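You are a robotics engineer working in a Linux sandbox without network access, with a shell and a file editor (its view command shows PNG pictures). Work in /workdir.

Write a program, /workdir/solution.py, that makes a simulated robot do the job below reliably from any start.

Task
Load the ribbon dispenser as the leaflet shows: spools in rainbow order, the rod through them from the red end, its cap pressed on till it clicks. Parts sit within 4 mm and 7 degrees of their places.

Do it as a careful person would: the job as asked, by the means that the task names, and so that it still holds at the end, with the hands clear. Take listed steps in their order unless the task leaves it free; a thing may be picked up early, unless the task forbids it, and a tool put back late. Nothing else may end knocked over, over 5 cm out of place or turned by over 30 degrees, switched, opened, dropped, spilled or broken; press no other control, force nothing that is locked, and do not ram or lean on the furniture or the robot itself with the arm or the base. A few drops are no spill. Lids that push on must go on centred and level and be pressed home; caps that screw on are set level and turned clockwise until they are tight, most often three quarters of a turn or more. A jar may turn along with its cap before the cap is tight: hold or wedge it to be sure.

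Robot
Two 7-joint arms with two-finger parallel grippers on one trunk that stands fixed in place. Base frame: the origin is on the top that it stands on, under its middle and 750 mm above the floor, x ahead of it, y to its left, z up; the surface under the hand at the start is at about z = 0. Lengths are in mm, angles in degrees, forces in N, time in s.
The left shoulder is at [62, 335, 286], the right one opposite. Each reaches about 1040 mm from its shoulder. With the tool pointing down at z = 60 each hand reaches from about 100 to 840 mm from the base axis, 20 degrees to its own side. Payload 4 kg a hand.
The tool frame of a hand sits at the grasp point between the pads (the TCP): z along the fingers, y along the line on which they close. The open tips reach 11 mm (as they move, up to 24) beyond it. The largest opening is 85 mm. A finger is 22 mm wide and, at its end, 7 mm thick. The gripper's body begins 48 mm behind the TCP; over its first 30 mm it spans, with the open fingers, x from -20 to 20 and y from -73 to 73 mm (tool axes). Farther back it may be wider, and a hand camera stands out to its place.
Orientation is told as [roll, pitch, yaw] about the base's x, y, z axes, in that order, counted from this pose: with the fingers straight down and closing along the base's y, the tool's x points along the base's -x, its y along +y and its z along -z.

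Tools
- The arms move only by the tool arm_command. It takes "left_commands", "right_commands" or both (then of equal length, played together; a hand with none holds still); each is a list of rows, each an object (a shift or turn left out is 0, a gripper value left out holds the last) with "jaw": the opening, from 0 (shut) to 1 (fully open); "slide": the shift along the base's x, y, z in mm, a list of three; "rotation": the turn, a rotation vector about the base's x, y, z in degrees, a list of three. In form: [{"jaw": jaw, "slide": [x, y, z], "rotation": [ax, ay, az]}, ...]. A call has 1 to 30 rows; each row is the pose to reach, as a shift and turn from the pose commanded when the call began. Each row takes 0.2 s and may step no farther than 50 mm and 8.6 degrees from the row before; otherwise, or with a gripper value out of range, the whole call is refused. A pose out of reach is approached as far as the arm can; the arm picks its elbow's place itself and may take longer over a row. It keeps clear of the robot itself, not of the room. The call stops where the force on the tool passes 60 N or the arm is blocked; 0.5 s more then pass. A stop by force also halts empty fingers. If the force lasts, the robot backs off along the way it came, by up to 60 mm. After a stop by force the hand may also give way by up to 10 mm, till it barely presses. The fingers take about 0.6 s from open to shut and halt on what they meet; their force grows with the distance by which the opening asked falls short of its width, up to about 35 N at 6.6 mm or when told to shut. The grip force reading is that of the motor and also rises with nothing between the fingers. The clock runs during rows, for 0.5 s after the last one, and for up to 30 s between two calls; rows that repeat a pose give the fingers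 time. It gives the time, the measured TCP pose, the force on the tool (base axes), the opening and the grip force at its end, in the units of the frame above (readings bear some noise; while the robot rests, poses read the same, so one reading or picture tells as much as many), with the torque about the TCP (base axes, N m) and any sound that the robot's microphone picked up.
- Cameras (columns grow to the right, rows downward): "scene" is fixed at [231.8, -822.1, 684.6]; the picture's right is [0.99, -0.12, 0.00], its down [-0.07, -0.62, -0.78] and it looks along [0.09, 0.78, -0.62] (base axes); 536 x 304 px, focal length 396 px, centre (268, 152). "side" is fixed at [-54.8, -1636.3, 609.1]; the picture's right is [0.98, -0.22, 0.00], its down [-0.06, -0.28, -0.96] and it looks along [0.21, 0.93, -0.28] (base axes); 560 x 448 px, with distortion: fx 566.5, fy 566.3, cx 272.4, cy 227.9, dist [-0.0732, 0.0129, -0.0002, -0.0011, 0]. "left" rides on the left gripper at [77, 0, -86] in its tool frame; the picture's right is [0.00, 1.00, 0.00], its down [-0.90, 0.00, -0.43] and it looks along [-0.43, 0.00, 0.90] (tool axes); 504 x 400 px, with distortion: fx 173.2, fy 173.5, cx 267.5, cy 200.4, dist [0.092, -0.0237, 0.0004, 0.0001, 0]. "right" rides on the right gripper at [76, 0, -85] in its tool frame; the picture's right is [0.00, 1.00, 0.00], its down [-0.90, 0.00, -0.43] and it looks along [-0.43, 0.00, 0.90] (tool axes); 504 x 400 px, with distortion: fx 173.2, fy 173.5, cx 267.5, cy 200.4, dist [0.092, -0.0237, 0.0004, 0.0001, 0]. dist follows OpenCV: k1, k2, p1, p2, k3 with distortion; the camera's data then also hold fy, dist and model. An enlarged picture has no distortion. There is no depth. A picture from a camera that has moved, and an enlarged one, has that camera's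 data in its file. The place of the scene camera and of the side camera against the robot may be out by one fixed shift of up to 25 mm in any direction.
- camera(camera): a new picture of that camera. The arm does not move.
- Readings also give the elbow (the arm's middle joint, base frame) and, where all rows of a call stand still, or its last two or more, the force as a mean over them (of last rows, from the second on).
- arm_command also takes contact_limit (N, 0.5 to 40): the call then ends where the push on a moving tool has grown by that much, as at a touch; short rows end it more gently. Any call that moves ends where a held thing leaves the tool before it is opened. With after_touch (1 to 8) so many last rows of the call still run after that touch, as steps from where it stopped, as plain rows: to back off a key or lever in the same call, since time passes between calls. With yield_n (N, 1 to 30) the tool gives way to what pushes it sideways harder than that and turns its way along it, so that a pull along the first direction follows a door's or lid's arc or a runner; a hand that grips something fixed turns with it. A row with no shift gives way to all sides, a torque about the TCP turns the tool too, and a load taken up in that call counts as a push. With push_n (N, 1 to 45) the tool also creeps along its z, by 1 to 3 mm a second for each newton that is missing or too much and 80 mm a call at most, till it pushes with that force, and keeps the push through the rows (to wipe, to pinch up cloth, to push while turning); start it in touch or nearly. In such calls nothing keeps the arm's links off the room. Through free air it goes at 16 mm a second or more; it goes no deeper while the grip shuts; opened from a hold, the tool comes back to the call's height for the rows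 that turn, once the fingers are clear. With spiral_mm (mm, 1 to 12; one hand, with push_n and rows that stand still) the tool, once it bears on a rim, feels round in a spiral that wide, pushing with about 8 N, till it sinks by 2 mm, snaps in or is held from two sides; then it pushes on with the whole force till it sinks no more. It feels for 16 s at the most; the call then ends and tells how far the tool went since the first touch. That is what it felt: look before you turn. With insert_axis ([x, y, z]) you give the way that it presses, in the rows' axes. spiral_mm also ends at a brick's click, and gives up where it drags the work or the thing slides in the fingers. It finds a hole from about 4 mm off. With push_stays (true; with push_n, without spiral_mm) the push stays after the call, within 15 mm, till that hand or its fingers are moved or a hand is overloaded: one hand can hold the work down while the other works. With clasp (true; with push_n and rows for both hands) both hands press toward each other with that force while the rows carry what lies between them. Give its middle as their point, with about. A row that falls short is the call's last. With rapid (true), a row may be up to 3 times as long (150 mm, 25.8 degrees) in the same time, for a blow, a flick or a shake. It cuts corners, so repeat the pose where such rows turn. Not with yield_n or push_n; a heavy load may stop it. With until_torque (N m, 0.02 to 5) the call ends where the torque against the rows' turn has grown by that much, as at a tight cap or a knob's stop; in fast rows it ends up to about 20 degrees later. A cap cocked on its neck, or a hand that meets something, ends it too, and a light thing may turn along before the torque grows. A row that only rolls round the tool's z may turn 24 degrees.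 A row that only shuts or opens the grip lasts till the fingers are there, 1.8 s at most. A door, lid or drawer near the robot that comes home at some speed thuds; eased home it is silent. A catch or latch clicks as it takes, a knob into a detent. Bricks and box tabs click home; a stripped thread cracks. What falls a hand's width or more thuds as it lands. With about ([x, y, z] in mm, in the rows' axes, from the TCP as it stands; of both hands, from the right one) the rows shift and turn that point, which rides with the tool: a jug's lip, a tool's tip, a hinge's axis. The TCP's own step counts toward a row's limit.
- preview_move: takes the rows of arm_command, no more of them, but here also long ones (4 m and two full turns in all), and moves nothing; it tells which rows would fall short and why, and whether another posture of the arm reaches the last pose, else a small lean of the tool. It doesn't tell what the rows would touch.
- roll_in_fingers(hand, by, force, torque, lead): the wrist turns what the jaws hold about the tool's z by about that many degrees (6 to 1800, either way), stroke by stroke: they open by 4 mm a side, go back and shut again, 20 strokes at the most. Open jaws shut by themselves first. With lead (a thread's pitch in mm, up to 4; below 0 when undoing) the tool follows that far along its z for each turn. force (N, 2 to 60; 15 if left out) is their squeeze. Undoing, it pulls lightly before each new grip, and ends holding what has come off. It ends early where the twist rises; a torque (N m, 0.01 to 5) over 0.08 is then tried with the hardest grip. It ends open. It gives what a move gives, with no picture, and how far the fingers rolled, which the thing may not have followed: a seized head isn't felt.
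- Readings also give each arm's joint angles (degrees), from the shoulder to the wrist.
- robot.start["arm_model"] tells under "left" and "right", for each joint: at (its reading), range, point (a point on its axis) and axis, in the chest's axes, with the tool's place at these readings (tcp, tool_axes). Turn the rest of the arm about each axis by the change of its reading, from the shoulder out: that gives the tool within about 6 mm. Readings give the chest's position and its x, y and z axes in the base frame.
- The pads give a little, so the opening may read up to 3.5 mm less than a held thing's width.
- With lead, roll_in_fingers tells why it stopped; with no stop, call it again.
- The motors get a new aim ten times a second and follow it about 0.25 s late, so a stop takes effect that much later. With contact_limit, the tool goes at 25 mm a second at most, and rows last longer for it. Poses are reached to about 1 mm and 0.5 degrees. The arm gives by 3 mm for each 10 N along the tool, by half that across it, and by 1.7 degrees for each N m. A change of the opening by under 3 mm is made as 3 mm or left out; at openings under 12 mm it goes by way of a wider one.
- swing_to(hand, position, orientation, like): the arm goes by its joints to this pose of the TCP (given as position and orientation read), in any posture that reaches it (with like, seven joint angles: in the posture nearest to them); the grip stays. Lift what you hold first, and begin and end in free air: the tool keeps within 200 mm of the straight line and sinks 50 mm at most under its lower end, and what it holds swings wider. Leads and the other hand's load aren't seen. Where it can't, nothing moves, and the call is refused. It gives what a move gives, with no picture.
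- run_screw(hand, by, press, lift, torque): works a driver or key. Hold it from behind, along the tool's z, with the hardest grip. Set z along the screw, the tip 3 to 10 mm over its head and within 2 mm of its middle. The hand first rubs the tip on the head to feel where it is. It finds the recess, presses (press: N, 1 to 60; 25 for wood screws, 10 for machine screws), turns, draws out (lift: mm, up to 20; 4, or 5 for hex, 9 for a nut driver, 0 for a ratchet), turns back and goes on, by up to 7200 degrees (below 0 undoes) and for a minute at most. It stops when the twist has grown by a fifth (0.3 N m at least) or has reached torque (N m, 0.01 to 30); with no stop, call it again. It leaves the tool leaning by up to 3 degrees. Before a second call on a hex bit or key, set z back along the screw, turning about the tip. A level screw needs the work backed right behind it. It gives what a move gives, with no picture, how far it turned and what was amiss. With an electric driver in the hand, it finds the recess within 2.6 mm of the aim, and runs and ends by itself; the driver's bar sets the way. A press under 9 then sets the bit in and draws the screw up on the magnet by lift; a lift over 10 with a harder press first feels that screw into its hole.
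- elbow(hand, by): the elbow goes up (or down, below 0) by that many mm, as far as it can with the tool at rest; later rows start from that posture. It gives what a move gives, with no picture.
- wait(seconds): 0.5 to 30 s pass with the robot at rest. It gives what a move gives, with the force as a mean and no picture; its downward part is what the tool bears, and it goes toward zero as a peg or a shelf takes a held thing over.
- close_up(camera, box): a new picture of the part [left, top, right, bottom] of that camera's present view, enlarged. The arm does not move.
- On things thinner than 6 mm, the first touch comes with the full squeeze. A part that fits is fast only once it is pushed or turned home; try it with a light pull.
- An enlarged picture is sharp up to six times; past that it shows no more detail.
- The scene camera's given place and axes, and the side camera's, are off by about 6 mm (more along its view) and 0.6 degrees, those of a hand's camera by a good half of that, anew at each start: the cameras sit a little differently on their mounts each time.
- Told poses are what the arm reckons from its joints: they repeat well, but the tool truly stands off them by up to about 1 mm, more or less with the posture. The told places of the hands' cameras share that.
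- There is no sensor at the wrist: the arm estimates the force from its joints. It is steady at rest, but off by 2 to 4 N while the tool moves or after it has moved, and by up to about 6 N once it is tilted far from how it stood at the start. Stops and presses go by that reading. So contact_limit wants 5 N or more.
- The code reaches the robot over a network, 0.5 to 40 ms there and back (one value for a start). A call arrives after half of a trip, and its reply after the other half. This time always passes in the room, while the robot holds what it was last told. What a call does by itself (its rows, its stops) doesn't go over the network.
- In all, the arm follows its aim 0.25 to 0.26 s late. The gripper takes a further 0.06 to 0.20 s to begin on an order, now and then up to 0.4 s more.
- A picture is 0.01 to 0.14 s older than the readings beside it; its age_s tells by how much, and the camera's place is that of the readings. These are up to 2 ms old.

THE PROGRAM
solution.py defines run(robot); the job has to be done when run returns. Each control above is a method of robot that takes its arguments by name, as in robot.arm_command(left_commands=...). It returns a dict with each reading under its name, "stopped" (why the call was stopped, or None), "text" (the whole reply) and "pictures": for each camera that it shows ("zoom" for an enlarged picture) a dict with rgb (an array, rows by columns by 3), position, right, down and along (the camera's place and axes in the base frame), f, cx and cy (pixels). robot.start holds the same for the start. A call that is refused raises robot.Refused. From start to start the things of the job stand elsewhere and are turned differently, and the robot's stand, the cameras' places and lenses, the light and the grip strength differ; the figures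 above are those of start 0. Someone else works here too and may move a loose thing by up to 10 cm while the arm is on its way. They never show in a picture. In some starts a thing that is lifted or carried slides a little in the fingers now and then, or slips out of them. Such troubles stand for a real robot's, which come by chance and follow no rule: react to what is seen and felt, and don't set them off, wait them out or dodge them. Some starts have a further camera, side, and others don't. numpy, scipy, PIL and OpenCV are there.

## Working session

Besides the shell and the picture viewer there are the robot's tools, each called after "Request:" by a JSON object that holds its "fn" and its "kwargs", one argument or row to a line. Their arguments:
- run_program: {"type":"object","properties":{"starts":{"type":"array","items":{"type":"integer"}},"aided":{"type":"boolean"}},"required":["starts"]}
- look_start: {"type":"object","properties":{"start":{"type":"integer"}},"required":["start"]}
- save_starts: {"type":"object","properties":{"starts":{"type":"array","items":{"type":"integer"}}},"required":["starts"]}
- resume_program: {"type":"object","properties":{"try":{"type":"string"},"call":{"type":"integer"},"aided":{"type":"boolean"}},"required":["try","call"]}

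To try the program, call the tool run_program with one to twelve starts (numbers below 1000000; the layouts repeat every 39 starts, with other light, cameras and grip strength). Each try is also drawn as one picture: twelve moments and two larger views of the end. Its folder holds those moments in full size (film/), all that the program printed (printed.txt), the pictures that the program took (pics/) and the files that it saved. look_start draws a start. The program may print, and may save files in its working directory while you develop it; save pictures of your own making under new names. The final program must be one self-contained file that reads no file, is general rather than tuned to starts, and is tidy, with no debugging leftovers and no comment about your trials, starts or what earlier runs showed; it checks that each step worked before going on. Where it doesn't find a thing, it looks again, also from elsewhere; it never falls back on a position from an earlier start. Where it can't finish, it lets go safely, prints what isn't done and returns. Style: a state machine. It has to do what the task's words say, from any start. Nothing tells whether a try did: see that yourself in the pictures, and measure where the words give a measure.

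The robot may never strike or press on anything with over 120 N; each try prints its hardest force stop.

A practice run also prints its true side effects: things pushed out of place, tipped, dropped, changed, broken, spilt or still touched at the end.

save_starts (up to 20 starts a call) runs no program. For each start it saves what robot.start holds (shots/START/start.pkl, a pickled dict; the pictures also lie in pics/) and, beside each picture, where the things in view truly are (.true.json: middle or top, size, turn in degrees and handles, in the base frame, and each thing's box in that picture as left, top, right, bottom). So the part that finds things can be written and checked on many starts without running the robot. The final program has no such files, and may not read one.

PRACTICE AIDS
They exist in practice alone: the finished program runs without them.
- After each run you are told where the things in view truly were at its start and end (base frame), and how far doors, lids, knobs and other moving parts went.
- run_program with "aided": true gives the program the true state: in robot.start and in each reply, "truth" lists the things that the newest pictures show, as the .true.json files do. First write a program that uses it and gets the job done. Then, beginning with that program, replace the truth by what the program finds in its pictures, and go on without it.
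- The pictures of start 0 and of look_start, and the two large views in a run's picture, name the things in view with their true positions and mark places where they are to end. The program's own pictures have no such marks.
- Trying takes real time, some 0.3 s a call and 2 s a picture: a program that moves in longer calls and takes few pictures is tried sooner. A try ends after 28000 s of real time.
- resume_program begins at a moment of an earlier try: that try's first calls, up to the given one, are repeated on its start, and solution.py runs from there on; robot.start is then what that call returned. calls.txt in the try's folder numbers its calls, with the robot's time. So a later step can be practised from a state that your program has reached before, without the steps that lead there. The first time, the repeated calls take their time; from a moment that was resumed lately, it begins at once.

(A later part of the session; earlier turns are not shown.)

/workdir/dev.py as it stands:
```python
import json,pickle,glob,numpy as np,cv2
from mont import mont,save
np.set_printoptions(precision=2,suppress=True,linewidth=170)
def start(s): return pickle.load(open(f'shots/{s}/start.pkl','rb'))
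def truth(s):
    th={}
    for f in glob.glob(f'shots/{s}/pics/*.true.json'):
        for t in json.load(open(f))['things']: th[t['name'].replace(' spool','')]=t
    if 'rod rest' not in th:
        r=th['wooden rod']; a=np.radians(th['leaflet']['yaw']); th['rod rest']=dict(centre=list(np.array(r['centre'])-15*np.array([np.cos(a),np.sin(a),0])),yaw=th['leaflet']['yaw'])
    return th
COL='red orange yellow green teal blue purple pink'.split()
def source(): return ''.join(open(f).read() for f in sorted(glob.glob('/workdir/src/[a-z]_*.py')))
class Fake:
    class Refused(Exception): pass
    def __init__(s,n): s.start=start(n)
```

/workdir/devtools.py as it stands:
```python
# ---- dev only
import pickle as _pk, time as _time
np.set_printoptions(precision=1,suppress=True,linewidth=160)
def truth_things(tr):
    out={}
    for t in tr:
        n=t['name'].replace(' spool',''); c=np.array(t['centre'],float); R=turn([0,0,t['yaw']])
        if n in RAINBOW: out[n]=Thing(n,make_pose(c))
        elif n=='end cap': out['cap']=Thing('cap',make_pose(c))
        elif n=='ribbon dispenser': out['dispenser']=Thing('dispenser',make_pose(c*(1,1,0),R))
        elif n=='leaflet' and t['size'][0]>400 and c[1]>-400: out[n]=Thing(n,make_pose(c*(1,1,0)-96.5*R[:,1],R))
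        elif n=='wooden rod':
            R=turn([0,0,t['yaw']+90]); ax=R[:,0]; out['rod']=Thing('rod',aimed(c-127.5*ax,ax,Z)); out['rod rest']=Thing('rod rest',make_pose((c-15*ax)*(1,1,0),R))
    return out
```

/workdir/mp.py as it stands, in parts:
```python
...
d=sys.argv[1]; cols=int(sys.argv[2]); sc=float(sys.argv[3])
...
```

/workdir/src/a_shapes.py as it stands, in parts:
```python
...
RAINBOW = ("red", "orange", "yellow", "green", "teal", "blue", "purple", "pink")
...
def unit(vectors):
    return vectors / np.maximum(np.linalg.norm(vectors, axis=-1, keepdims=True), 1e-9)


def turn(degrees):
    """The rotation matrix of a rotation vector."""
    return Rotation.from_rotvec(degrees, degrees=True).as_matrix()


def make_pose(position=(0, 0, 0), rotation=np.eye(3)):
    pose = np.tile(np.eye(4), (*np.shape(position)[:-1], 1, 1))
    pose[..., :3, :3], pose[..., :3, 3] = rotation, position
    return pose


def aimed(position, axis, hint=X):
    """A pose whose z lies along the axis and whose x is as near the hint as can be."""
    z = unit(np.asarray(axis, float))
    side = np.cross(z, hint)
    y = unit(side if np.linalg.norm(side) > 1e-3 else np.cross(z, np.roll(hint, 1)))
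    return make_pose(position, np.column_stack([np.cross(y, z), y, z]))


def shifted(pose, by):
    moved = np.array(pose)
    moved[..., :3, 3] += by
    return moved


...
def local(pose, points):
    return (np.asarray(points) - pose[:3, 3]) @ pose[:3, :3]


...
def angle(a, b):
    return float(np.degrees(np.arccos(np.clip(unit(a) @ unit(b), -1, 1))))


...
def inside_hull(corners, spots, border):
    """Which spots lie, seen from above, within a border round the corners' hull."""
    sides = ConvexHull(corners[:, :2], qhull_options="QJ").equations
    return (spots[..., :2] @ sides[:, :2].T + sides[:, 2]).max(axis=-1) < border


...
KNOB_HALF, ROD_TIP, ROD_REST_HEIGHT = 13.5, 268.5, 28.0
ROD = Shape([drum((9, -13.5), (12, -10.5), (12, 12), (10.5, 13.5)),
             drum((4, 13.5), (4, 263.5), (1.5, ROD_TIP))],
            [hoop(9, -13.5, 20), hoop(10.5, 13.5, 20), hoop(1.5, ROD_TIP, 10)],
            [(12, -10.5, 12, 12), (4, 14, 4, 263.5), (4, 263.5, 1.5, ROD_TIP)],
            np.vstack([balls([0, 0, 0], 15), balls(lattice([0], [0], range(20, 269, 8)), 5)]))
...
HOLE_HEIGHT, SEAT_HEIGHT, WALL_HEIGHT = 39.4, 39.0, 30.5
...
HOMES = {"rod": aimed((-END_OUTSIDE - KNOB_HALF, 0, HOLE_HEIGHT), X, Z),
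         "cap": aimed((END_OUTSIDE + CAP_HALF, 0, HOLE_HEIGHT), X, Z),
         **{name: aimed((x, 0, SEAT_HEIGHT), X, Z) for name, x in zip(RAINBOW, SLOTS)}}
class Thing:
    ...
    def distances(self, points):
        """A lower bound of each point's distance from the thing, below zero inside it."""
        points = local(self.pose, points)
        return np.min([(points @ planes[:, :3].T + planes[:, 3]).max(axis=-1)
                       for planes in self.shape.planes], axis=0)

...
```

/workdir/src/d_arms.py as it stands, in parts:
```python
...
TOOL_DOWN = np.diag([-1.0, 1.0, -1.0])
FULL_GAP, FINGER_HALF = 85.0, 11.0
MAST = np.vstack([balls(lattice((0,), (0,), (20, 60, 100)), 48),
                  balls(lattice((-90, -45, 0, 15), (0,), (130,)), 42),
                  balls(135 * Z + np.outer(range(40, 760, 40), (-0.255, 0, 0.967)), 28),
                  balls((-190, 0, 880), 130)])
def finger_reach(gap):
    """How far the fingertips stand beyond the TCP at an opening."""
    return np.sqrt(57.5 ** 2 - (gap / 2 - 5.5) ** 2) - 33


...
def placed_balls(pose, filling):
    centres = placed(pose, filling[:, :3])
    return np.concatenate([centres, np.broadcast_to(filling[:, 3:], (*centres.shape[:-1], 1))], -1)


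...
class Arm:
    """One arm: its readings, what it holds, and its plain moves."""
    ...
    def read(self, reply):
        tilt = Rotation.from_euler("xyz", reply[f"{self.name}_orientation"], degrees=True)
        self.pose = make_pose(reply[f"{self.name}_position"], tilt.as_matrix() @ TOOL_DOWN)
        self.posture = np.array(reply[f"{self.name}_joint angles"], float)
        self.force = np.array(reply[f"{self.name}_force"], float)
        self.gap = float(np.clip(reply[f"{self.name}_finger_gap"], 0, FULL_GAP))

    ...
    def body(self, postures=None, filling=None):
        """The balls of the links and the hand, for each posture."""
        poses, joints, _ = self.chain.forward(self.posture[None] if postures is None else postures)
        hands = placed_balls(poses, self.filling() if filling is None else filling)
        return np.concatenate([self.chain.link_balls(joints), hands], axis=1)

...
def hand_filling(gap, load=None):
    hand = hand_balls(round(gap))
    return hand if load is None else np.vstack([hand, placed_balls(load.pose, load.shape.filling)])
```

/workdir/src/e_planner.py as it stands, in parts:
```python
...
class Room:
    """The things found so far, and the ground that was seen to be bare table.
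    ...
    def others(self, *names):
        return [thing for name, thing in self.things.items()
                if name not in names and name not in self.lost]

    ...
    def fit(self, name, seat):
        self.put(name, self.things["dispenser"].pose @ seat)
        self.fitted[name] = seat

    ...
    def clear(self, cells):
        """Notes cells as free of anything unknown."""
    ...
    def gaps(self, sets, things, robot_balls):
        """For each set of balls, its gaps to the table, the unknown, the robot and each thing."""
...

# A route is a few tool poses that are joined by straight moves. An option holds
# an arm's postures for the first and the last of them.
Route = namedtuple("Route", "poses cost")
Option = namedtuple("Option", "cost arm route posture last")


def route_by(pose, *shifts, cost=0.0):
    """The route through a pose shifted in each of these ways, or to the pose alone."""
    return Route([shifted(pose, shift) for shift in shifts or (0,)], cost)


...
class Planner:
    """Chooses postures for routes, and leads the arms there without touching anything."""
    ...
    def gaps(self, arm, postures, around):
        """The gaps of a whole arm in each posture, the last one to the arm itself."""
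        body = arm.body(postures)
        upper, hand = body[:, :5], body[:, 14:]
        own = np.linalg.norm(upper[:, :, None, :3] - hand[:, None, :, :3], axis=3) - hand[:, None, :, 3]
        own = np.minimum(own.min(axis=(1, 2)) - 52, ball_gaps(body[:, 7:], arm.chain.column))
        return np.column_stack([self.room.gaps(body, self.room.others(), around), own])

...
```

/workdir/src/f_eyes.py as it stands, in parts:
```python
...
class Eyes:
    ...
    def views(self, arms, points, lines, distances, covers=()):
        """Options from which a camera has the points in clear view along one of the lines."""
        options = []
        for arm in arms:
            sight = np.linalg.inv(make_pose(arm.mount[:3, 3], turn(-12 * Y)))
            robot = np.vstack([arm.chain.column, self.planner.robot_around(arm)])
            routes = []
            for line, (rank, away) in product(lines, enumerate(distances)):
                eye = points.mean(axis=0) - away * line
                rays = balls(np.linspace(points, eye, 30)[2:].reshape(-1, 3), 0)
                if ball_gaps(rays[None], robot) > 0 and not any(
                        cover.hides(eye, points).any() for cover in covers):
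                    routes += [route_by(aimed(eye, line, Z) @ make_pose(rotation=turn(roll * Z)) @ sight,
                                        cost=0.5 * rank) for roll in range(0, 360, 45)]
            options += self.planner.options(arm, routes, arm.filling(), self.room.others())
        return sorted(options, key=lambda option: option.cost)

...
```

View /workdir/start0/pics/000_scene.png

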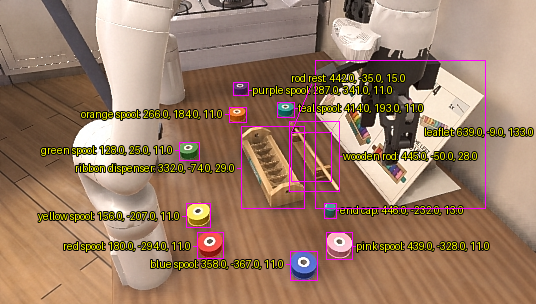

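```bash
cd /workdir && cat top.py mont.py mp.py; python - <<'E'
from dev import *
for s in range(39):
    T=truth(s); d=T['ribbon dispenser']; r=T['wooden rod']; c=T['end cap']
    print(s,'disp',d['centre'][:2],d['yaw'],'rod',r['centre'][:2],r['yaw']+90,'cap',c['centre'][:2])
E
```

```text
from dev import *
import sys
RGB=dict(red=(220,40,40),orange=(255,140,0),yellow=(230,220,0),green=(30,150,30),teal=(0,160,160),blue=(50,80,220),purple=(120,40,160),pink=(255,160,200))
def px(p): return (int(170-p[1]*.25),int(270-p[0]*.25))
def rect(im,c,sx,sy,yaw,col,th=1):
    a=np.radians(yaw); R=np.array([[np.cos(a),-np.sin(a)],[np.sin(a),np.cos(a)]])
    P=np.array([[-1,-1],[1,-1],[1,1],[-1,1]])*[sx/2,sy/2]@R.T+c[:2]
    cv2.polylines(im,[np.array([px(p) for p in P])],True,col,th); return P
def top(s):
    th=truth(s); im=np.full((310,400,3),255,np.uint8)
    for c in ((60,330),(60,-330),(0,0)): cv2.circle(im,px(c),12,(100,100,100),-1)
    for k,t in th.items():
        if k in RGB: cv2.circle(im,px(t['centre']),6,RGB[k],-1)
        elif k=='end cap': cv2.circle(im,px(t['centre']),3,(0,0,0),-1)
        elif k=='wooden rod': pass
        else:
            P=rect(im,np.array(t['centre']),*t.get('size',[170,40])[:2],t['yaw'],(150,100,50))
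            if 'disp' in k: cv2.line(im,px(P[0]),px(P[3]),(255,0,0),2); cv2.line(im,px(P[0]),px(P[1]),(0,160,160),2)
    cv2.putText(im,str(s),(5,20),0,.7,(0,0,0),2); cv2.rectangle(im,(0,0),(399,309),(0,0,0)); return im
if __name__=='__main__': save('tmp/m.png',mont([top(int(s)) for s in sys.argv[1:]],4))
import pickle,cv2,numpy as np,sys
def mont(ims,cols,scale=1):
    h=max(i.shape[0] for i in ims); w=max(i.shape[1] for i in ims)
    rows=(len(ims)+cols-1)//cols
    M=np.zeros((rows*h,cols*w,3),np.uint8)
    for k,i in enumerate(ims):
        M[(k//cols)*h:(k//cols)*h+i.shape[0],(k%cols)*w:(k%cols)*w+i.shape[1]]=i
    if scale!=1: M=cv2.resize(M,None,fx=scale,fy=scale,interpolation=cv2.INTER_CUBIC if scale>1 else cv2.INTER_AREA)
    return M
def save(n,M): cv2.imwrite(n,M[:,:,::-1])
if __name__=='__main__':
    cam=sys.argv[1]; ss=[int(x) for x in sys.argv[3:]]
    ims=[]
    for s in ss:
        im=pickle.load(open(f'shots/{s}/start.pkl','rb'))['pictures'][cam]['rgb'].copy()
        cv2.putText(im,str(s),(5,20),0,0.7,(255,255,0),2); ims.append(im)
    save('tmp/m.png',mont(ims,int(sys.argv[2])))
import sys,cv2,glob
from mont import *
d=sys.argv[1]; cols=int(sys.argv[2]); sc=float(sys.argv[3])
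fs=sorted(glob.glob(f'{d}/pics/*.png'))
if len(sys.argv)>4:
    sel=[]
    for a in sys.argv[4:]: sel+=[f for f in fs if f.split('/')[-1].startswith(a)]
    fs=sel
ims=[]
for f in fs:
    im=cv2.imread(f)[:,:,::-1].copy(); cv2.putText(im,f.split('/')[-1][:-4],(5,15),0,0.5,(255,255,0),1); ims.append(im)
save('tmp/m.png',mont(ims,cols,sc))
0 disp [332.0, -74.0] -78.0 rod [445.0, -50.0] -78.0 cap [446.0, -232.0]
1 disp [495.0, 98.0] -163.0 rod [528.0, -13.0] 197.0 cap [170.0, 131.0]
2 disp [258.0, -143.0] -77.0 rod [370.0, -117.0] -77.0 cap [287.0, -350.0]
3 disp [174.0, -89.0] 43.0 rod [444.0, 23.0] -79.0 cap [431.0, -241.0]
4 disp [330.0, -141.0] -79.0 rod [444.0, -119.0] -79.0 cap [329.0, -444.0]
5 disp [326.0, -16.0] -78.0 rod [439.0, 9.0] -78.0 cap [200.0, -95.0]
6 disp [260.0, -70.0] -79.0 rod [373.0, -48.0] -79.0 cap [275.0, -440.0]
7 disp [330.0, -141.0] -79.0 rod [444.0, -119.0] -79.0 cap [292.0, -435.0]
8 disp [326.0, -54.0] -77.0 rod [438.0, -28.0] -77.0 cap [301.0, -330.0]
9 disp [169.0, -33.0] -131.0 rod [431.0, -70.0] -74.0 cap [392.0, -270.0]
10 disp [306.0, -165.0] -67.0 rod [413.0, -120.0] -67.0 cap [475.0, -446.0]
11 disp [228.0, -99.0] 126.0 rod [444.0, -48.0] -79.0 cap [584.0, -298.0]
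12 disp [134.0, -177.0] 160.0 rod [444.0, -119.0] -79.0 cap [343.0, -311.0]
13 disp [330.0, -70.0] -79.0 rod [444.0, -48.0] -79.0 cap [506.0, -247.0]
14 disp [324.0, -143.0] -80.0 rod [438.0, -122.0] -80.0 cap [452.0, -483.0]
15 disp [126.0, -142.0] -66.0 rod [444.0, -119.0] -79.0 cap [204.0, -319.0]
16 disp [337.0, -75.0] -75.0 rod [449.0, -44.0] -75.0 cap [192.0, -149.0]
17 disp [234.0, -85.0] -81.0 rod [348.0, -67.0] -81.0 cap [415.0, -256.0]
18 disp [495.0, 152.0] -160.0 rod [535.0, 43.0] 200.0 cap [281.0, 61.0]
19 disp [51.0, -159.0] -136.0 rod [374.0, -131.0] -78.0 cap [6.0, -381.0]
20 disp [501.0, 104.0] -167.0 rod [528.0, -8.0] 193.0 cap [216.0, 233.0]
21 disp [462.0, 163.0] 48.0 rod [552.0, -6.0] 189.0 cap [230.0, -68.0]
22 disp [288.0, -154.0] -76.0 rod [400.0, -126.0] -76.0 cap [383.0, -428.0]
23 disp [284.0, 3.0] -90.0 rod [399.0, 3.0] 270.0 cap [238.0, -244.0]
24 disp [494.0, 98.0] -164.0 rod [526.0, -14.0] 196.0 cap [330.0, 173.0]
25 disp [268.0, -148.0] -85.0 rod [383.0, -137.0] -85.0 cap [166.0, -290.0]
26 disp [494.0, 119.0] -162.0 rod [530.0, 9.0] 198.0 cap [314.0, 128.0]
27 disp [539.0, 115.0] -166.0 rod [566.0, 3.0] 194.0 cap [222.0, 45.0]
28 disp [250.0, -73.0] 124.0 rod [435.0, -18.0] -72.0 cap [415.0, -212.0]
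29 disp [334.0, -157.0] -78.0 rod [447.0, -133.0] -78.0 cap [381.0, -452.0]
30 disp [325.0, -83.0] -74.0 rod [437.0, -52.0] -74.0 cap [378.0, -301.0]
31 disp [312.0, -156.0] -79.0 rod [425.0, -134.0] -79.0 cap [92.0, -177.0]
32 disp [330.0, -141.0] -79.0 rod [444.0, -119.0] -79.0 cap [436.0, -402.0]
33 disp [504.0, 105.0] -166.0 rod [531.0, -8.0] 194.0 cap [303.0, 41.0]
34 disp [187.0, -188.0] -135.0 rod [432.0, -93.0] -81.0 cap [209.0, -391.0]
35 disp [276.0, -125.0] -76.0 rod [388.0, -98.0] -76.0 cap [448.0, -347.0]
36 disp [295.0, -35.0] -79.0 rod [409.0, -13.0] -79.0 cap [138.0, -118.0]
37 disp [333.0, -75.0] -79.0 rod [446.0, -52.0] -79.0 cap [167.0, -168.0]
38 disp [454.0, 310.0] 36.0 rod [522.0, -15.0] 195.0 cap [223.0, -79.0]
```

```bash
cd /workdir && python top.py 0 1 3 9 11 12 15 19 21 28 34 38
```

```text
(no output)
```

View /workdir/tmp/m.png

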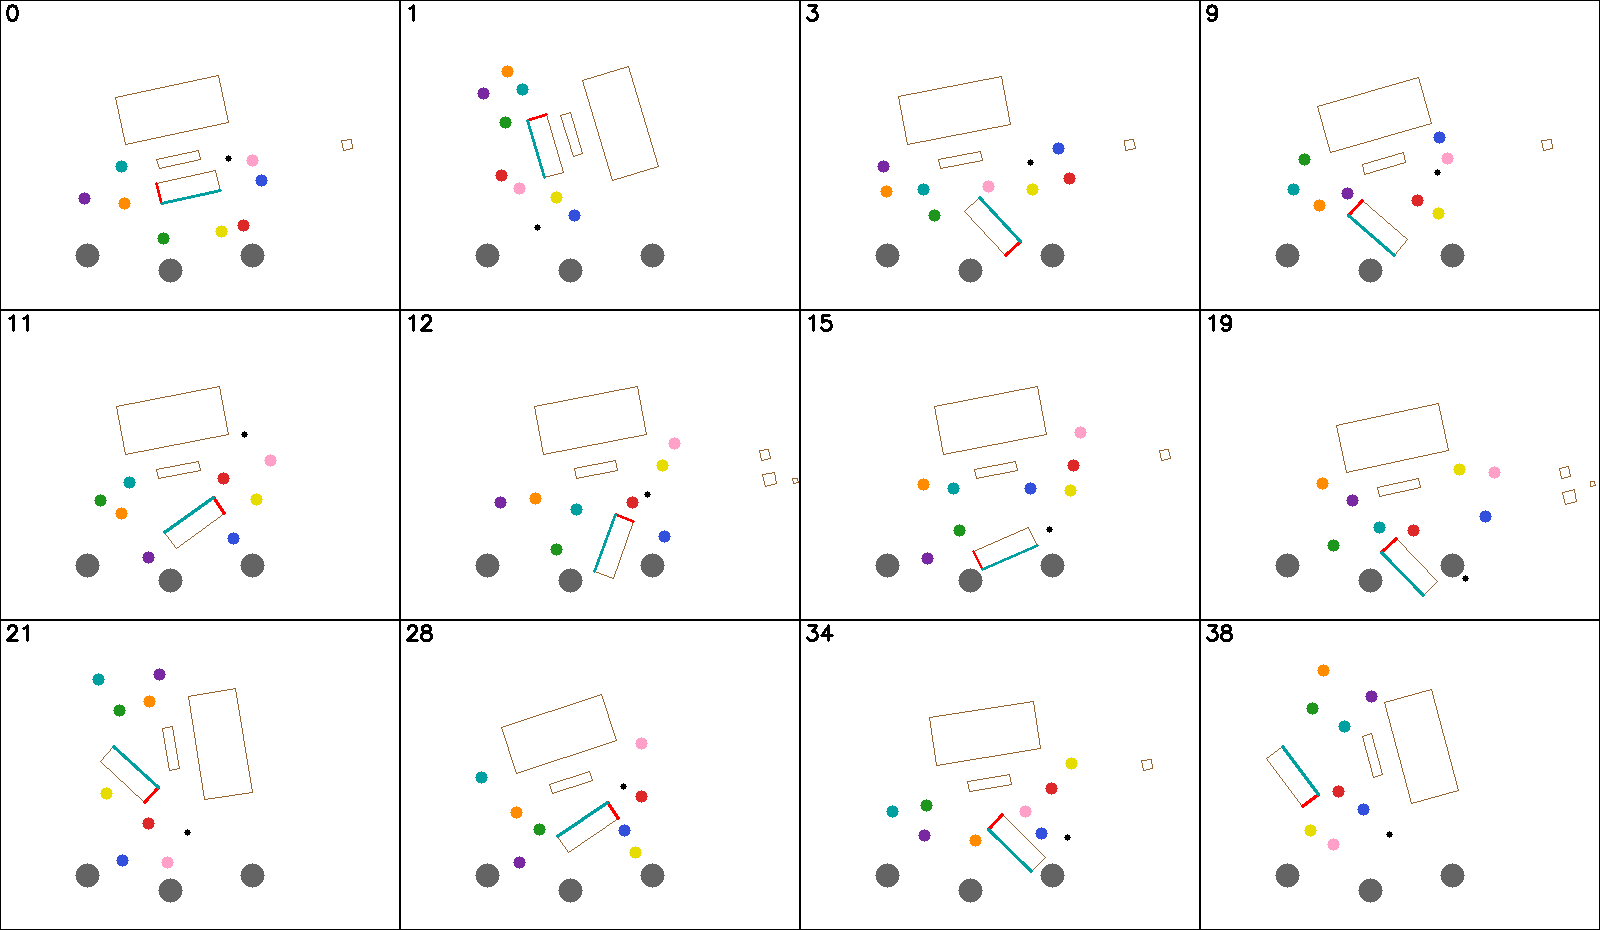

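```bash
cd /workdir && python - <<'E'
import re
p='src/e_planner.py'; s=open(p).read()
s=s.replace('''# A route is a few tool poses that are joined by straight moves. An option holds
# an arm's postures for the first and the last of them.
Route = namedtuple("Route", "poses cost")
Option = namedtuple("Option", "cost arm route posture last")


def route_by(pose, *shifts, cost=0.0):
    """The route through a pose shifted in each of these ways, or to the pose alone."""
    return Route([shifted(pose, shift) for shift in shifts or (0,)], cost)
''','''# A route is a few tool poses that are joined by straight moves, with the load that
# it is meant for. An option holds an arm's postures for the first and the last pose.
Route = namedtuple("Route", "poses cost load")
Option = namedtuple("Option", "cost arm route posture last")


def route_by(pose, *shifts, cost=0.0, load=None):
    """The route through a pose shifted in each of these ways, or to the pose alone."""
    return Route([shifted(pose, shift) for shift in shifts or (0,)], cost, load)


def best_first(options):
    return sorted(options, key=lambda option: option.cost)


def dearer(options, extra):
    return [option._replace(cost=option.cost + extra) for option in options]
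''')
open(p,'w').write(s)
p='src/f_eyes.py'; s=open(p).read()
s=s.replace("return sorted(options, key=lambda option: option.cost)","return best_first(options)")
open(p,'w').write(s)
E
cat > src/g_tactics.py <<'E'
# --------------------------------------------------------- grasps and routes

STEPS = (*RAINBOW, "rod", "cap")
WIDTHS = {"dispenser": 80.0, "rod": 24.0, "cap": 24.0, **dict.fromkeys(RAINBOW, 50.0)}
OPEN_BY, LOOSEN_BY = 20.0, 12.0  # how much wider than a thing the jaws take it and leave it
HOVER, RELAY_COST = 65.0, 40.0
ROD_TRAVEL = ROD_TIP - KNOB_HALF + 20  # from just before the first hole to its home
CAP_TRAVEL = 30.0

Grasp = namedtuple("Grasp", "load cost")


def round_grasp(name, tilt, side, past_axis, past_middle, cost, sense=1):
    """A grasp across a round thing, by fingers that are tilted so far from its axis.

    Their tips reach so far past its axis and past its middle. The side puts the camera
    towards the nearer end or away from it; the sense tells which end is the nearer.
    """
    sin, cos, tip = np.sin(np.radians(tilt)), np.cos(np.radians(tilt)), finger_reach(WIDTHS[name])
    axis, across = np.array([side * sin, 0, -cos]), np.array([side * cos, 0, sin])
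    centre = ((tip * sin + FINGER_HALF * abs(cos) - past_axis) * across
              - (tip * cos + FINGER_HALF * sin - past_middle) * axis)
    return Grasp(Thing(name, aimed(centre, sense * axis, Y)), cost)


def dispenser_grasp(along, lean, sense):
    """A grasp across the dispenser's width, so far from its middle, with a leaning hand."""
    rotation = turn(lean * Y) @ turn(90 * (1 - sense) * Z) @ TOOL_DOWN
    tips = np.array([along, 0, 11 + FINGER_HALF * abs(rotation[2, 0])])
    tool = make_pose(tips - finger_reach(WIDTHS["dispenser"]) * rotation[:, 2], rotation)
    return Grasp(Thing("dispenser", np.linalg.inv(tool)), (along / 30) ** 2 + abs(lean) / 15)


@lru_cache(maxsize=None)
def grasps(name):
    if name == "dispenser":
        return [dispenser_grasp(*way) for way in product((0, -35, 35), (0, -25, 25), (1, -1))]
    if name == "rod":
        return [round_grasp(name, tilt, side, 10, past_middle, cost + (side < 0), -1)
                for tilt, past_middle, cost in ((90, 9, 0), (60, 9, 0), (105, 3, 3))
                for side in (1, -1)]
    if name == "cap":
        return [round_grasp(name, tilt, side, past_axis, 7.5, cost, sense)
                for tilt, side, past_axis, cost, sense in
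                ((45, 1, 17, 0, 1), (60, 1, 17, 1, 1), (30, 1, 17, 1, 1), (45, -1, 17, 4, 1),
                 (45, 1, 10, 3, 1), (75, 1, 10, 3, 1), (45, 1, 10, 3, -1), (45, -1, 10, 4, -1))]
    return [round_grasp(name, tilt, side, past_axis, 9.3, cost) for tilt, side, past_axis, cost in
            ((60, 1, 11.7, 0), (45, 1, 11.7, 1), (45, -1, 11.7, 2), (30, -1, 11.7, 4),
             (90, 1, 9, 0), (60, 1, 6.5, 5))]


def jaws(name, wider):
    """The balls of a hand that is shut on a thing, and of the same hand opened."""
    fingers = hand_filling(WIDTHS[name])
    return np.vstack([fingers[fingers[:, 3] < 15], hand_filling(min(WIDTHS[name] + wider, FULL_GAP))])


def holds(load, pose, slant):
    """Tool poses, with costs, that put a round load at a pose with jaws so nearly level."""
    found = []
    for sense in (1, -1)[:1 + (load.name in RAINBOW)]:
        level = aimed(pose[:3, 3], sense * pose[:3, 2], np.cross(Z, pose[:3, 2]) + 0.005 * X)
        for roll in range(0, 360, 15):
            tool = level @ make_pose(rotation=turn(roll * Z)) @ np.linalg.inv(load.pose)
            askew = abs(angle(tool[:3, 1], Z) - 90)
            if askew < slant and tool[2, 2] < -0.2:
                found.append((tool, (askew / 22) ** 2))
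    return found


def upward(tool):
    """The steepest way out from between the jaws."""
    return unit(Z - tool[:3, 1] * tool[2, 1])


def tool_for(tool, load, pose):
    """The tool's pose that takes its load to a pose, a round load with the least turn."""
    if load.name != "dispenser":
        now = tool @ load.pose
        back = load.name in RAINBOW and now[:3, 2] @ pose[:3, 2] < 0
        pose = aimed(pose[:3, 3], pose[:3, 2] * (-1 if back else 1), now[:3, 0])
    return pose @ np.linalg.inv(load.pose)


def release_rise(tool, name):
    """How far above its seat a spool is let go, so that the fingers stay over the walls."""
    hand = placed_balls(tool, jaws(name, LOOSEN_BY))
    return max(3.0, WALL_HEIGHT + 2 - (hand[:, 2] - hand[:, 3]).min())


class Tactics:
    """Works out by which routes the arms can take each part and bring it home."""

    def __init__(self, room, arms):
        self.room, self.arms, self.planner = room, arms, Planner(room, arms)

    def home(self, name):
        return self.room.things["dispenser"].pose @ HOMES[name]

    def picks(self, arm, grasp, pose, things):
        name = grasp.load.name
        routes = [route_by(tool, HOVER * upward(tool), 0, HOVER * Z, cost=cost + grasp.cost,
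                           load=grasp.load)
                  for tool, cost in holds(grasp.load, pose, 35 if name == "rod" else 10)]
        return self.planner.options(arm, routes, jaws(name, OPEN_BY), things)

    def seatings(self, arm, load):
        routes = []
        for tool, cost in holds(load, self.home(load.name), 10):
            rise = release_rise(tool, load.name)
            if rise < 12:
                routes.append(route_by(tool, HOVER * Z, rise * Z, cost=cost, load=load))
        return self.planner.options(arm, routes, jaws(load.name, LOOSEN_BY),
                                    self.room.others(load.name))

    def threadings(self, arm, load):
        home = self.home("rod")
        back = -ROD_TRAVEL * home[:3, 2]
        rod = placed_balls(shifted(home, back), ROD.filling)[None]
        if self.room.gaps(rod, self.room.others("rod", "dispenser"), MAST).min() < 2:
            return []
        routes = [route_by(tool, back, 0, HOVER * upward(tool), cost=cost, load=load)
                  for tool, cost in holds(load, home, 50)]
        return self.planner.options(arm, routes, jaws("rod", OPEN_BY), self.room.others("rod"))

    def bracings(self, arm):
        """Options for taking hold of the knob of the threaded rod."""
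        routes = [route_by(tool, HOVER * upward(tool), 0, cost=cost + grasp.cost, load=grasp.load)
                  for grasp in grasps("rod") for tool, cost in holds(grasp.load, self.home("rod"), 50)]
        return self.planner.options(arm, routes, jaws("rod", OPEN_BY), self.room.others("rod"))

    def pressings(self, arm, load, other_balls=None):
        home = self.home("cap")
        back = CAP_TRAVEL * home[:3, 2]
        routes = [route_by(tool, back + HOVER * Z, back, 0, cost=cost, load=load)
                  for tool, cost in holds(load, home, 50)]
        return self.planner.options(arm, routes, jaws("cap", OPEN_BY),
                                    self.room.others("cap", "rod"), other_balls)

    def braced_pressings(self, arm, load):
        """The other arm's options for holding the knob that leave this one room to press."""
        options = []
        for brace in self.bracings(arm.other)[::4] if self.pressings(arm, load) else ():
            presses = self.pressings(
                arm, load, arm.other.body(brace.last[None], jaws("rod", OPEN_BY))[0])
            if presses:
                options += dearer([brace], presses[0].cost)
            if len(options) == 3:
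                break
        return best_first(options)

    def fittings(self, arm, load):
        ways = {"rod": self.threadings, "cap": self.braced_pressings}
        return ways.get(load.name, self.seatings)(arm, load)

    def fetchings(self, name):
        """Options for taking a part; those that cannot bring it home in one go cost more."""
        options = []
        for arm, grasp in product(self.arms, grasps(name)):
            picks = self.picks(arm, grasp, self.room.things[name].pose, self.room.others(name))
            if picks:
                fittings = self.fittings(arm, grasp.load)
                options += dearer(picks[:4], fittings[0].cost if fittings else RELAY_COST)
        return best_first(options)
E
cat > off.py <<'E'
# offline world from the true places
from dev import *
import sys,time
exec(source()); exec(open('devtools.py').read())
def true_things(s):
    T=truth(s); tr=[dict(t,name=n) for n,t in T.items() if n not in('rod rest','leaflet')]
    out=truth_things(tr); R=out['rod rest'].pose
    lf=[t for f in glob.glob(f'shots/{s}/pics/*.true.json') for t in json.load(open(f))['things'] if t['name']=='leaflet']
    out.update(truth_things(lf)); return out
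def world(s,robot=None):
    r=robot or Fake(s); arms=[Arm(r,n) for n in('left','right')]; arms[0].other,arms[1].other=arms[1],arms[0]
    room=Room(); room.things=true_things(s)
    pts=np.array([t.position for t in room.things.values()]+[a.chain.shoulder for a in arms])
    bare=inside_hull(pts,room.spots,330)
    L=local(room.things['leaflet'].pose,room.spots); bare&=L[...,1]<260; bare&=L[...,0]>-640
    bare|=inside_hull(np.vstack([MAST[:7],*(a.chain.column for a in arms),*(a.body()[0,:10] for a in arms)]),room.spots,50)
    room.clear(bare); return r,arms,room
E
cat > f1.py <<'E'
from off import *
for s in map(int,sys.argv[1:]):
    r,arms,room=world(s); T=Tactics(room,arms); t=time.time(); out=[]
    for n in STEPS:
        o=T.fetchings(n)
        if o:
            g=[g.load for g in grasps(n)].index(o[0].route.load); c=o[0].cost
            can=c<RELAY_COST or any(T.fittings(a,g.load) for a in arms for g in grasps(n))
            out.append(f"{o[0].arm.name[0]}{g}:{c:2.0f}{' ' if can else 'X'}")
        else: out.append('NOPICK')
        room.fit(n,HOMES[n])
    print(f'{s:2d}',' '.join(out),round(time.time()-t),flush=True)
E
export OMP_NUM_THREADS=1 OPENBLAS_NUM_THREADS=1; (python f1.py $(seq 0 19) > tmp/a.txt 2>&1 & python f1.py $(seq 20 38) > tmp/b.txt 2>&1; wait); cat tmp/a.txt tmp/b.txt
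```

```text
 0 l0: 7  l0: 7  l0: 7  l0: 8  l0: 8  l0: 8  r0: 7  r2:15  r1: 6  r0: 9  6
 1 l0: 6  l0: 7  l0: 7  r0: 6  r0: 6  r0: 6  r0: 6  l5:15  l4:13  r1: 9  6
 2 l1: 7  r1:10  l0: 6  l0: 8  l0: 8  r0:13  r1:10  r2:15  r1: 7  r0: 9  6
 3 l0: 6  r0: 8  l0: 7  l0: 8  l0: 7  r0: 6  r0: 6  l2:18  r0:42X r1:12  7
 4 l0: 6  l0: 8  l0: 8  l0: 9  r1: 9  r1: 8  r0: 7  r2:15  r1: 6  r0: 8  6
 5 l0: 5  r1: 8  l0:11  l0:10  l0: 7  l0: 6  l0: 7  r5:15  l1: 9  r0:10  6
 6 l0: 6  r1:15  l0: 8  l0: 7  l0: 8  l0: 8  l0: 8  r5:15  r1: 9  r0:10  6
 7 l0: 6  l0: 7  l0: 7  r2:10  r1: 8  r0: 7  r0: 8  r2:15  r1: 6  r0: 8  6
 8 l0: 7  l0: 7  l0: 7  l0: 8  l0: 7  r0: 9  r0: 8  r5:15  r1: 7  r0: 9  6
 9 l0: 6  l0: 8  l0: 7  l0: 9  l0: 9  l0:13  l0:10  l2:18  l1: 6  l1:12  7
10 l0: 6  l0: 8  r0: 8  r0: 8  r0: 7  r0: 7  r0: 7  r2:16  r1: 7  r0: 8  6
11 r0: 7  l0: 8  l0: 7  r0: 8  r0: 9  r0:11  r0:10  l5:14  r2: 5  r0:41X 6
12 l0: 7  l0: 8  l0: 8  l0: 9  l0:10  l0:12  l0:13  l2:15  r2: 6  r1:17  5
13 l1: 7  r1: 8  r0: 8  l0: 9  l0: 7  r1: 9  r0: 7  l5:15  r0: 6  r0:10  6
14 l0: 6  l0: 7  l0: 7  l0: 9  r1: 9  r0: 9  r1: 8  l5:15  r1: 6  r0: 8  7
15 l0: 7  l0: 9  l0: 8  l0: 9  l0: 9  l0:10  l0:13  l5:16  r2:42X l0:42X 6
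16 l1: 7  l0: 7  l0: 7  l0: 7  l0: 7  r0: 8  r0: 8  r5:15  r0: 6  r0:10  6
17 l0: 5  l1: 9  l0: 8  l0: 9  l0: 8  l0: 8  l0: 8  r5:15  r0:10  r0:10  6
18 r0: 5  l0: 8  r0: 6  l0: 7  l0: 7  r0: 6  r0: 6  l5:15  l4:11  r0: 9  6
19 l0: 8  r1:11  l0:11  l0:10  l0:12  l0:12  l0:13  l5:17  r2: 6  r4:22  5
20 r0: 5  r0: 6  r0: 6  l0: 7  r0: 6  r0: 8  r0: 6  l5:15  l4:14  r0: 8  6
21 l0: 7  l0: 7  l0: 7  l0: 6  l0: 6  l0: 7  l0: 6  r5:15  l0: 8  l0: 9  6
22 l0: 6  r1:10  r0:10  l0: 8  r1: 8  r1:10  r0: 8  r5:15  r1: 7  r0: 8  6
23 l0: 6  l0: 7  l0: 8  l0: 7  l0: 6  l1: 8  l0: 8  r5:14  l1: 8  r0:12  6
24 l0: 6  l0: 7  r0: 7  r0: 6  l0: 7  r1: 8  l0: 7  l5:16  l4:13  r0:10  6
25 l1: 7  l0: 7  l0: 6  l0: 9  l0: 8  r0:11  l0:12  l5:15  r1: 6  r0:13  6
26 r0: 6  l0: 7  r0: 6  l0: 7  r0: 6  r0: 6  l0: 7  l5:15  l4:12  r0:10  6
27 r0: 5  l1: 9  r0: 7  l0: 6  r0: 6  l0: 6  l0: 6  l2:15  l0:42X r0: 8  6
28 r0: 6  l0: 7  r0:10  r0: 7  r0: 7  r0:11  r0: 7  l5:15  r2: 6  r0:12  6
29 r0: 7  l0: 7  r0: 8  r0: 8  r0: 7  r0: 7  r0: 7  r2:15  r1: 6  r0: 8  6
30 l0: 6  l0: 8  l0: 7  r2:11  l0: 7  r0: 8  r0: 7  r2:15  r1: 7  r0: 9  6
31 r0: 7  l0: 8  l0: 7  r2:11  r0: 8  r0: 9  r0: 7  r2:15  r1: 6  r0:10  6
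32 r0: 6  r1: 9  r0: 7  r2:10  r1: 8  r0: 8  r0: 7  r2:15  r1: 6  r0: 8  6
33 r0: 5  l0: 6  r0: 6  r0: 6  l1: 9  r0: 6  r0: 6  l5:15  l4:14  r0: 9  6
34 l0:10  r1:11  l0: 9  l0:10  r0:11  r0:13  l0:12  r2:17  l3: 9  l0:41X 6
35 l1: 7  l0: 9  l0: 6  l0: 9  l0: 8  r1: 9  r1: 9  r2:15  r1: 7  r0: 8  6
36 l0: 6  l0: 7  r0: 8  l0: 9  l0: 8  l0: 6  l0: 8  r5:14  r0: 7  r0:11  6
37 r0: 6  r0: 8  l0: 6  l0: 8  l0: 7  r0: 8  r1: 9  r5:16  r0: 6  r0:10  6
38 l0: 6  l0: 7  l0: 8  l0: 6  l0: 6  l0: 7  l0: 7  r5:14  r1: 9  l1:13  6
```

```bash
cd /workdir && cat > f2.py <<'E'
from off import *
r,arms,room=world(0); T=Tactics(room,arms)
for n in RAINBOW[:7]: room.fit(n,HOMES[n])
for name in('pink',):
  for k,g in enumerate(grasps(name)):
    for tool,c in holds(g.load,T.home(name),10):
        rise=release_rise(tool,name); h=placed_balls(shifted(tool,rise*Z),jaws(name,LOOSEN_BY))
        D=room.things['dispenser']; 
        print(k,'lean',(local(D.pose,tool[:3,3]-100*tool[:3,2])-local(D.pose,tool[:3,3])).round(0),'rise %.1f'%rise,[(t,round((room.things[t].distances(h[:,:3])-h[:,3]).min(),1)) for t in('dispenser','purple','blue')])
E
python f2.py
```

```text
0 lean [50. -0. 87.] rise 4.7 [('dispenser', np.float64(-3.2)), ('purple', np.float64(7.1)), ('blue', np.float64(34.7))]
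0 lean [-50.   0.  87.] rise 4.7 [('dispenser', np.float64(2.0)), ('purple', np.float64(0.1)), ('blue', np.float64(10.4))]
1 lean [71.  0. 71.] rise 4.6 [('dispenser', np.float64(-4.3)), ('purple', np.float64(7.2)), ('blue', np.float64(34.8))]
1 lean [-71.  -0.  71.] rise 4.6 [('dispenser', np.float64(2.0)), ('purple', np.float64(0.7)), ('blue', np.float64(6.4))]
2 lean [71.  0. 71.] rise 4.6 [('dispenser', np.float64(-4.3)), ('purple', np.float64(7.2)), ('blue', np.float64(34.8))]
2 lean [-71.  -0.  71.] rise 4.6 [('dispenser', np.float64(2.0)), ('purple', np.float64(0.7)), ('blue', np.float64(6.4))]
3 lean [87.  0. 50.] rise 4.7 [('dispenser', np.float64(-6.8)), ('purple', np.float64(7.1)), ('blue', np.float64(34.7))]
3 lean [-87.  -0.  50.] rise 4.7 [('dispenser', np.float64(2.0)), ('purple', np.float64(0.3)), ('blue', np.float64(1.2))]
4 lean [  0.   0. 100.] rise 3.1 [('dispenser', np.float64(-0.7)), ('purple', np.float64(6.0)), ('blue', np.float64(26.2))]
4 lean [  0.   0. 100.] rise 3.1 [('dispenser', np.float64(2.0)), ('purple', np.float64(2.6)), ('blue', np.float64(22.8))]
5 lean [50. -0. 87.] rise 3.0 [('dispenser', np.float64(-3.2)), ('purple', np.float64(7.1)), ('blue', np.float64(34.7))]
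5 lean [-50.   0.  87.] rise 3.0 [('dispenser', np.float64(3.8)), ('purple', np.float64(0.5)), ('blue', np.float64(12.9))]
```

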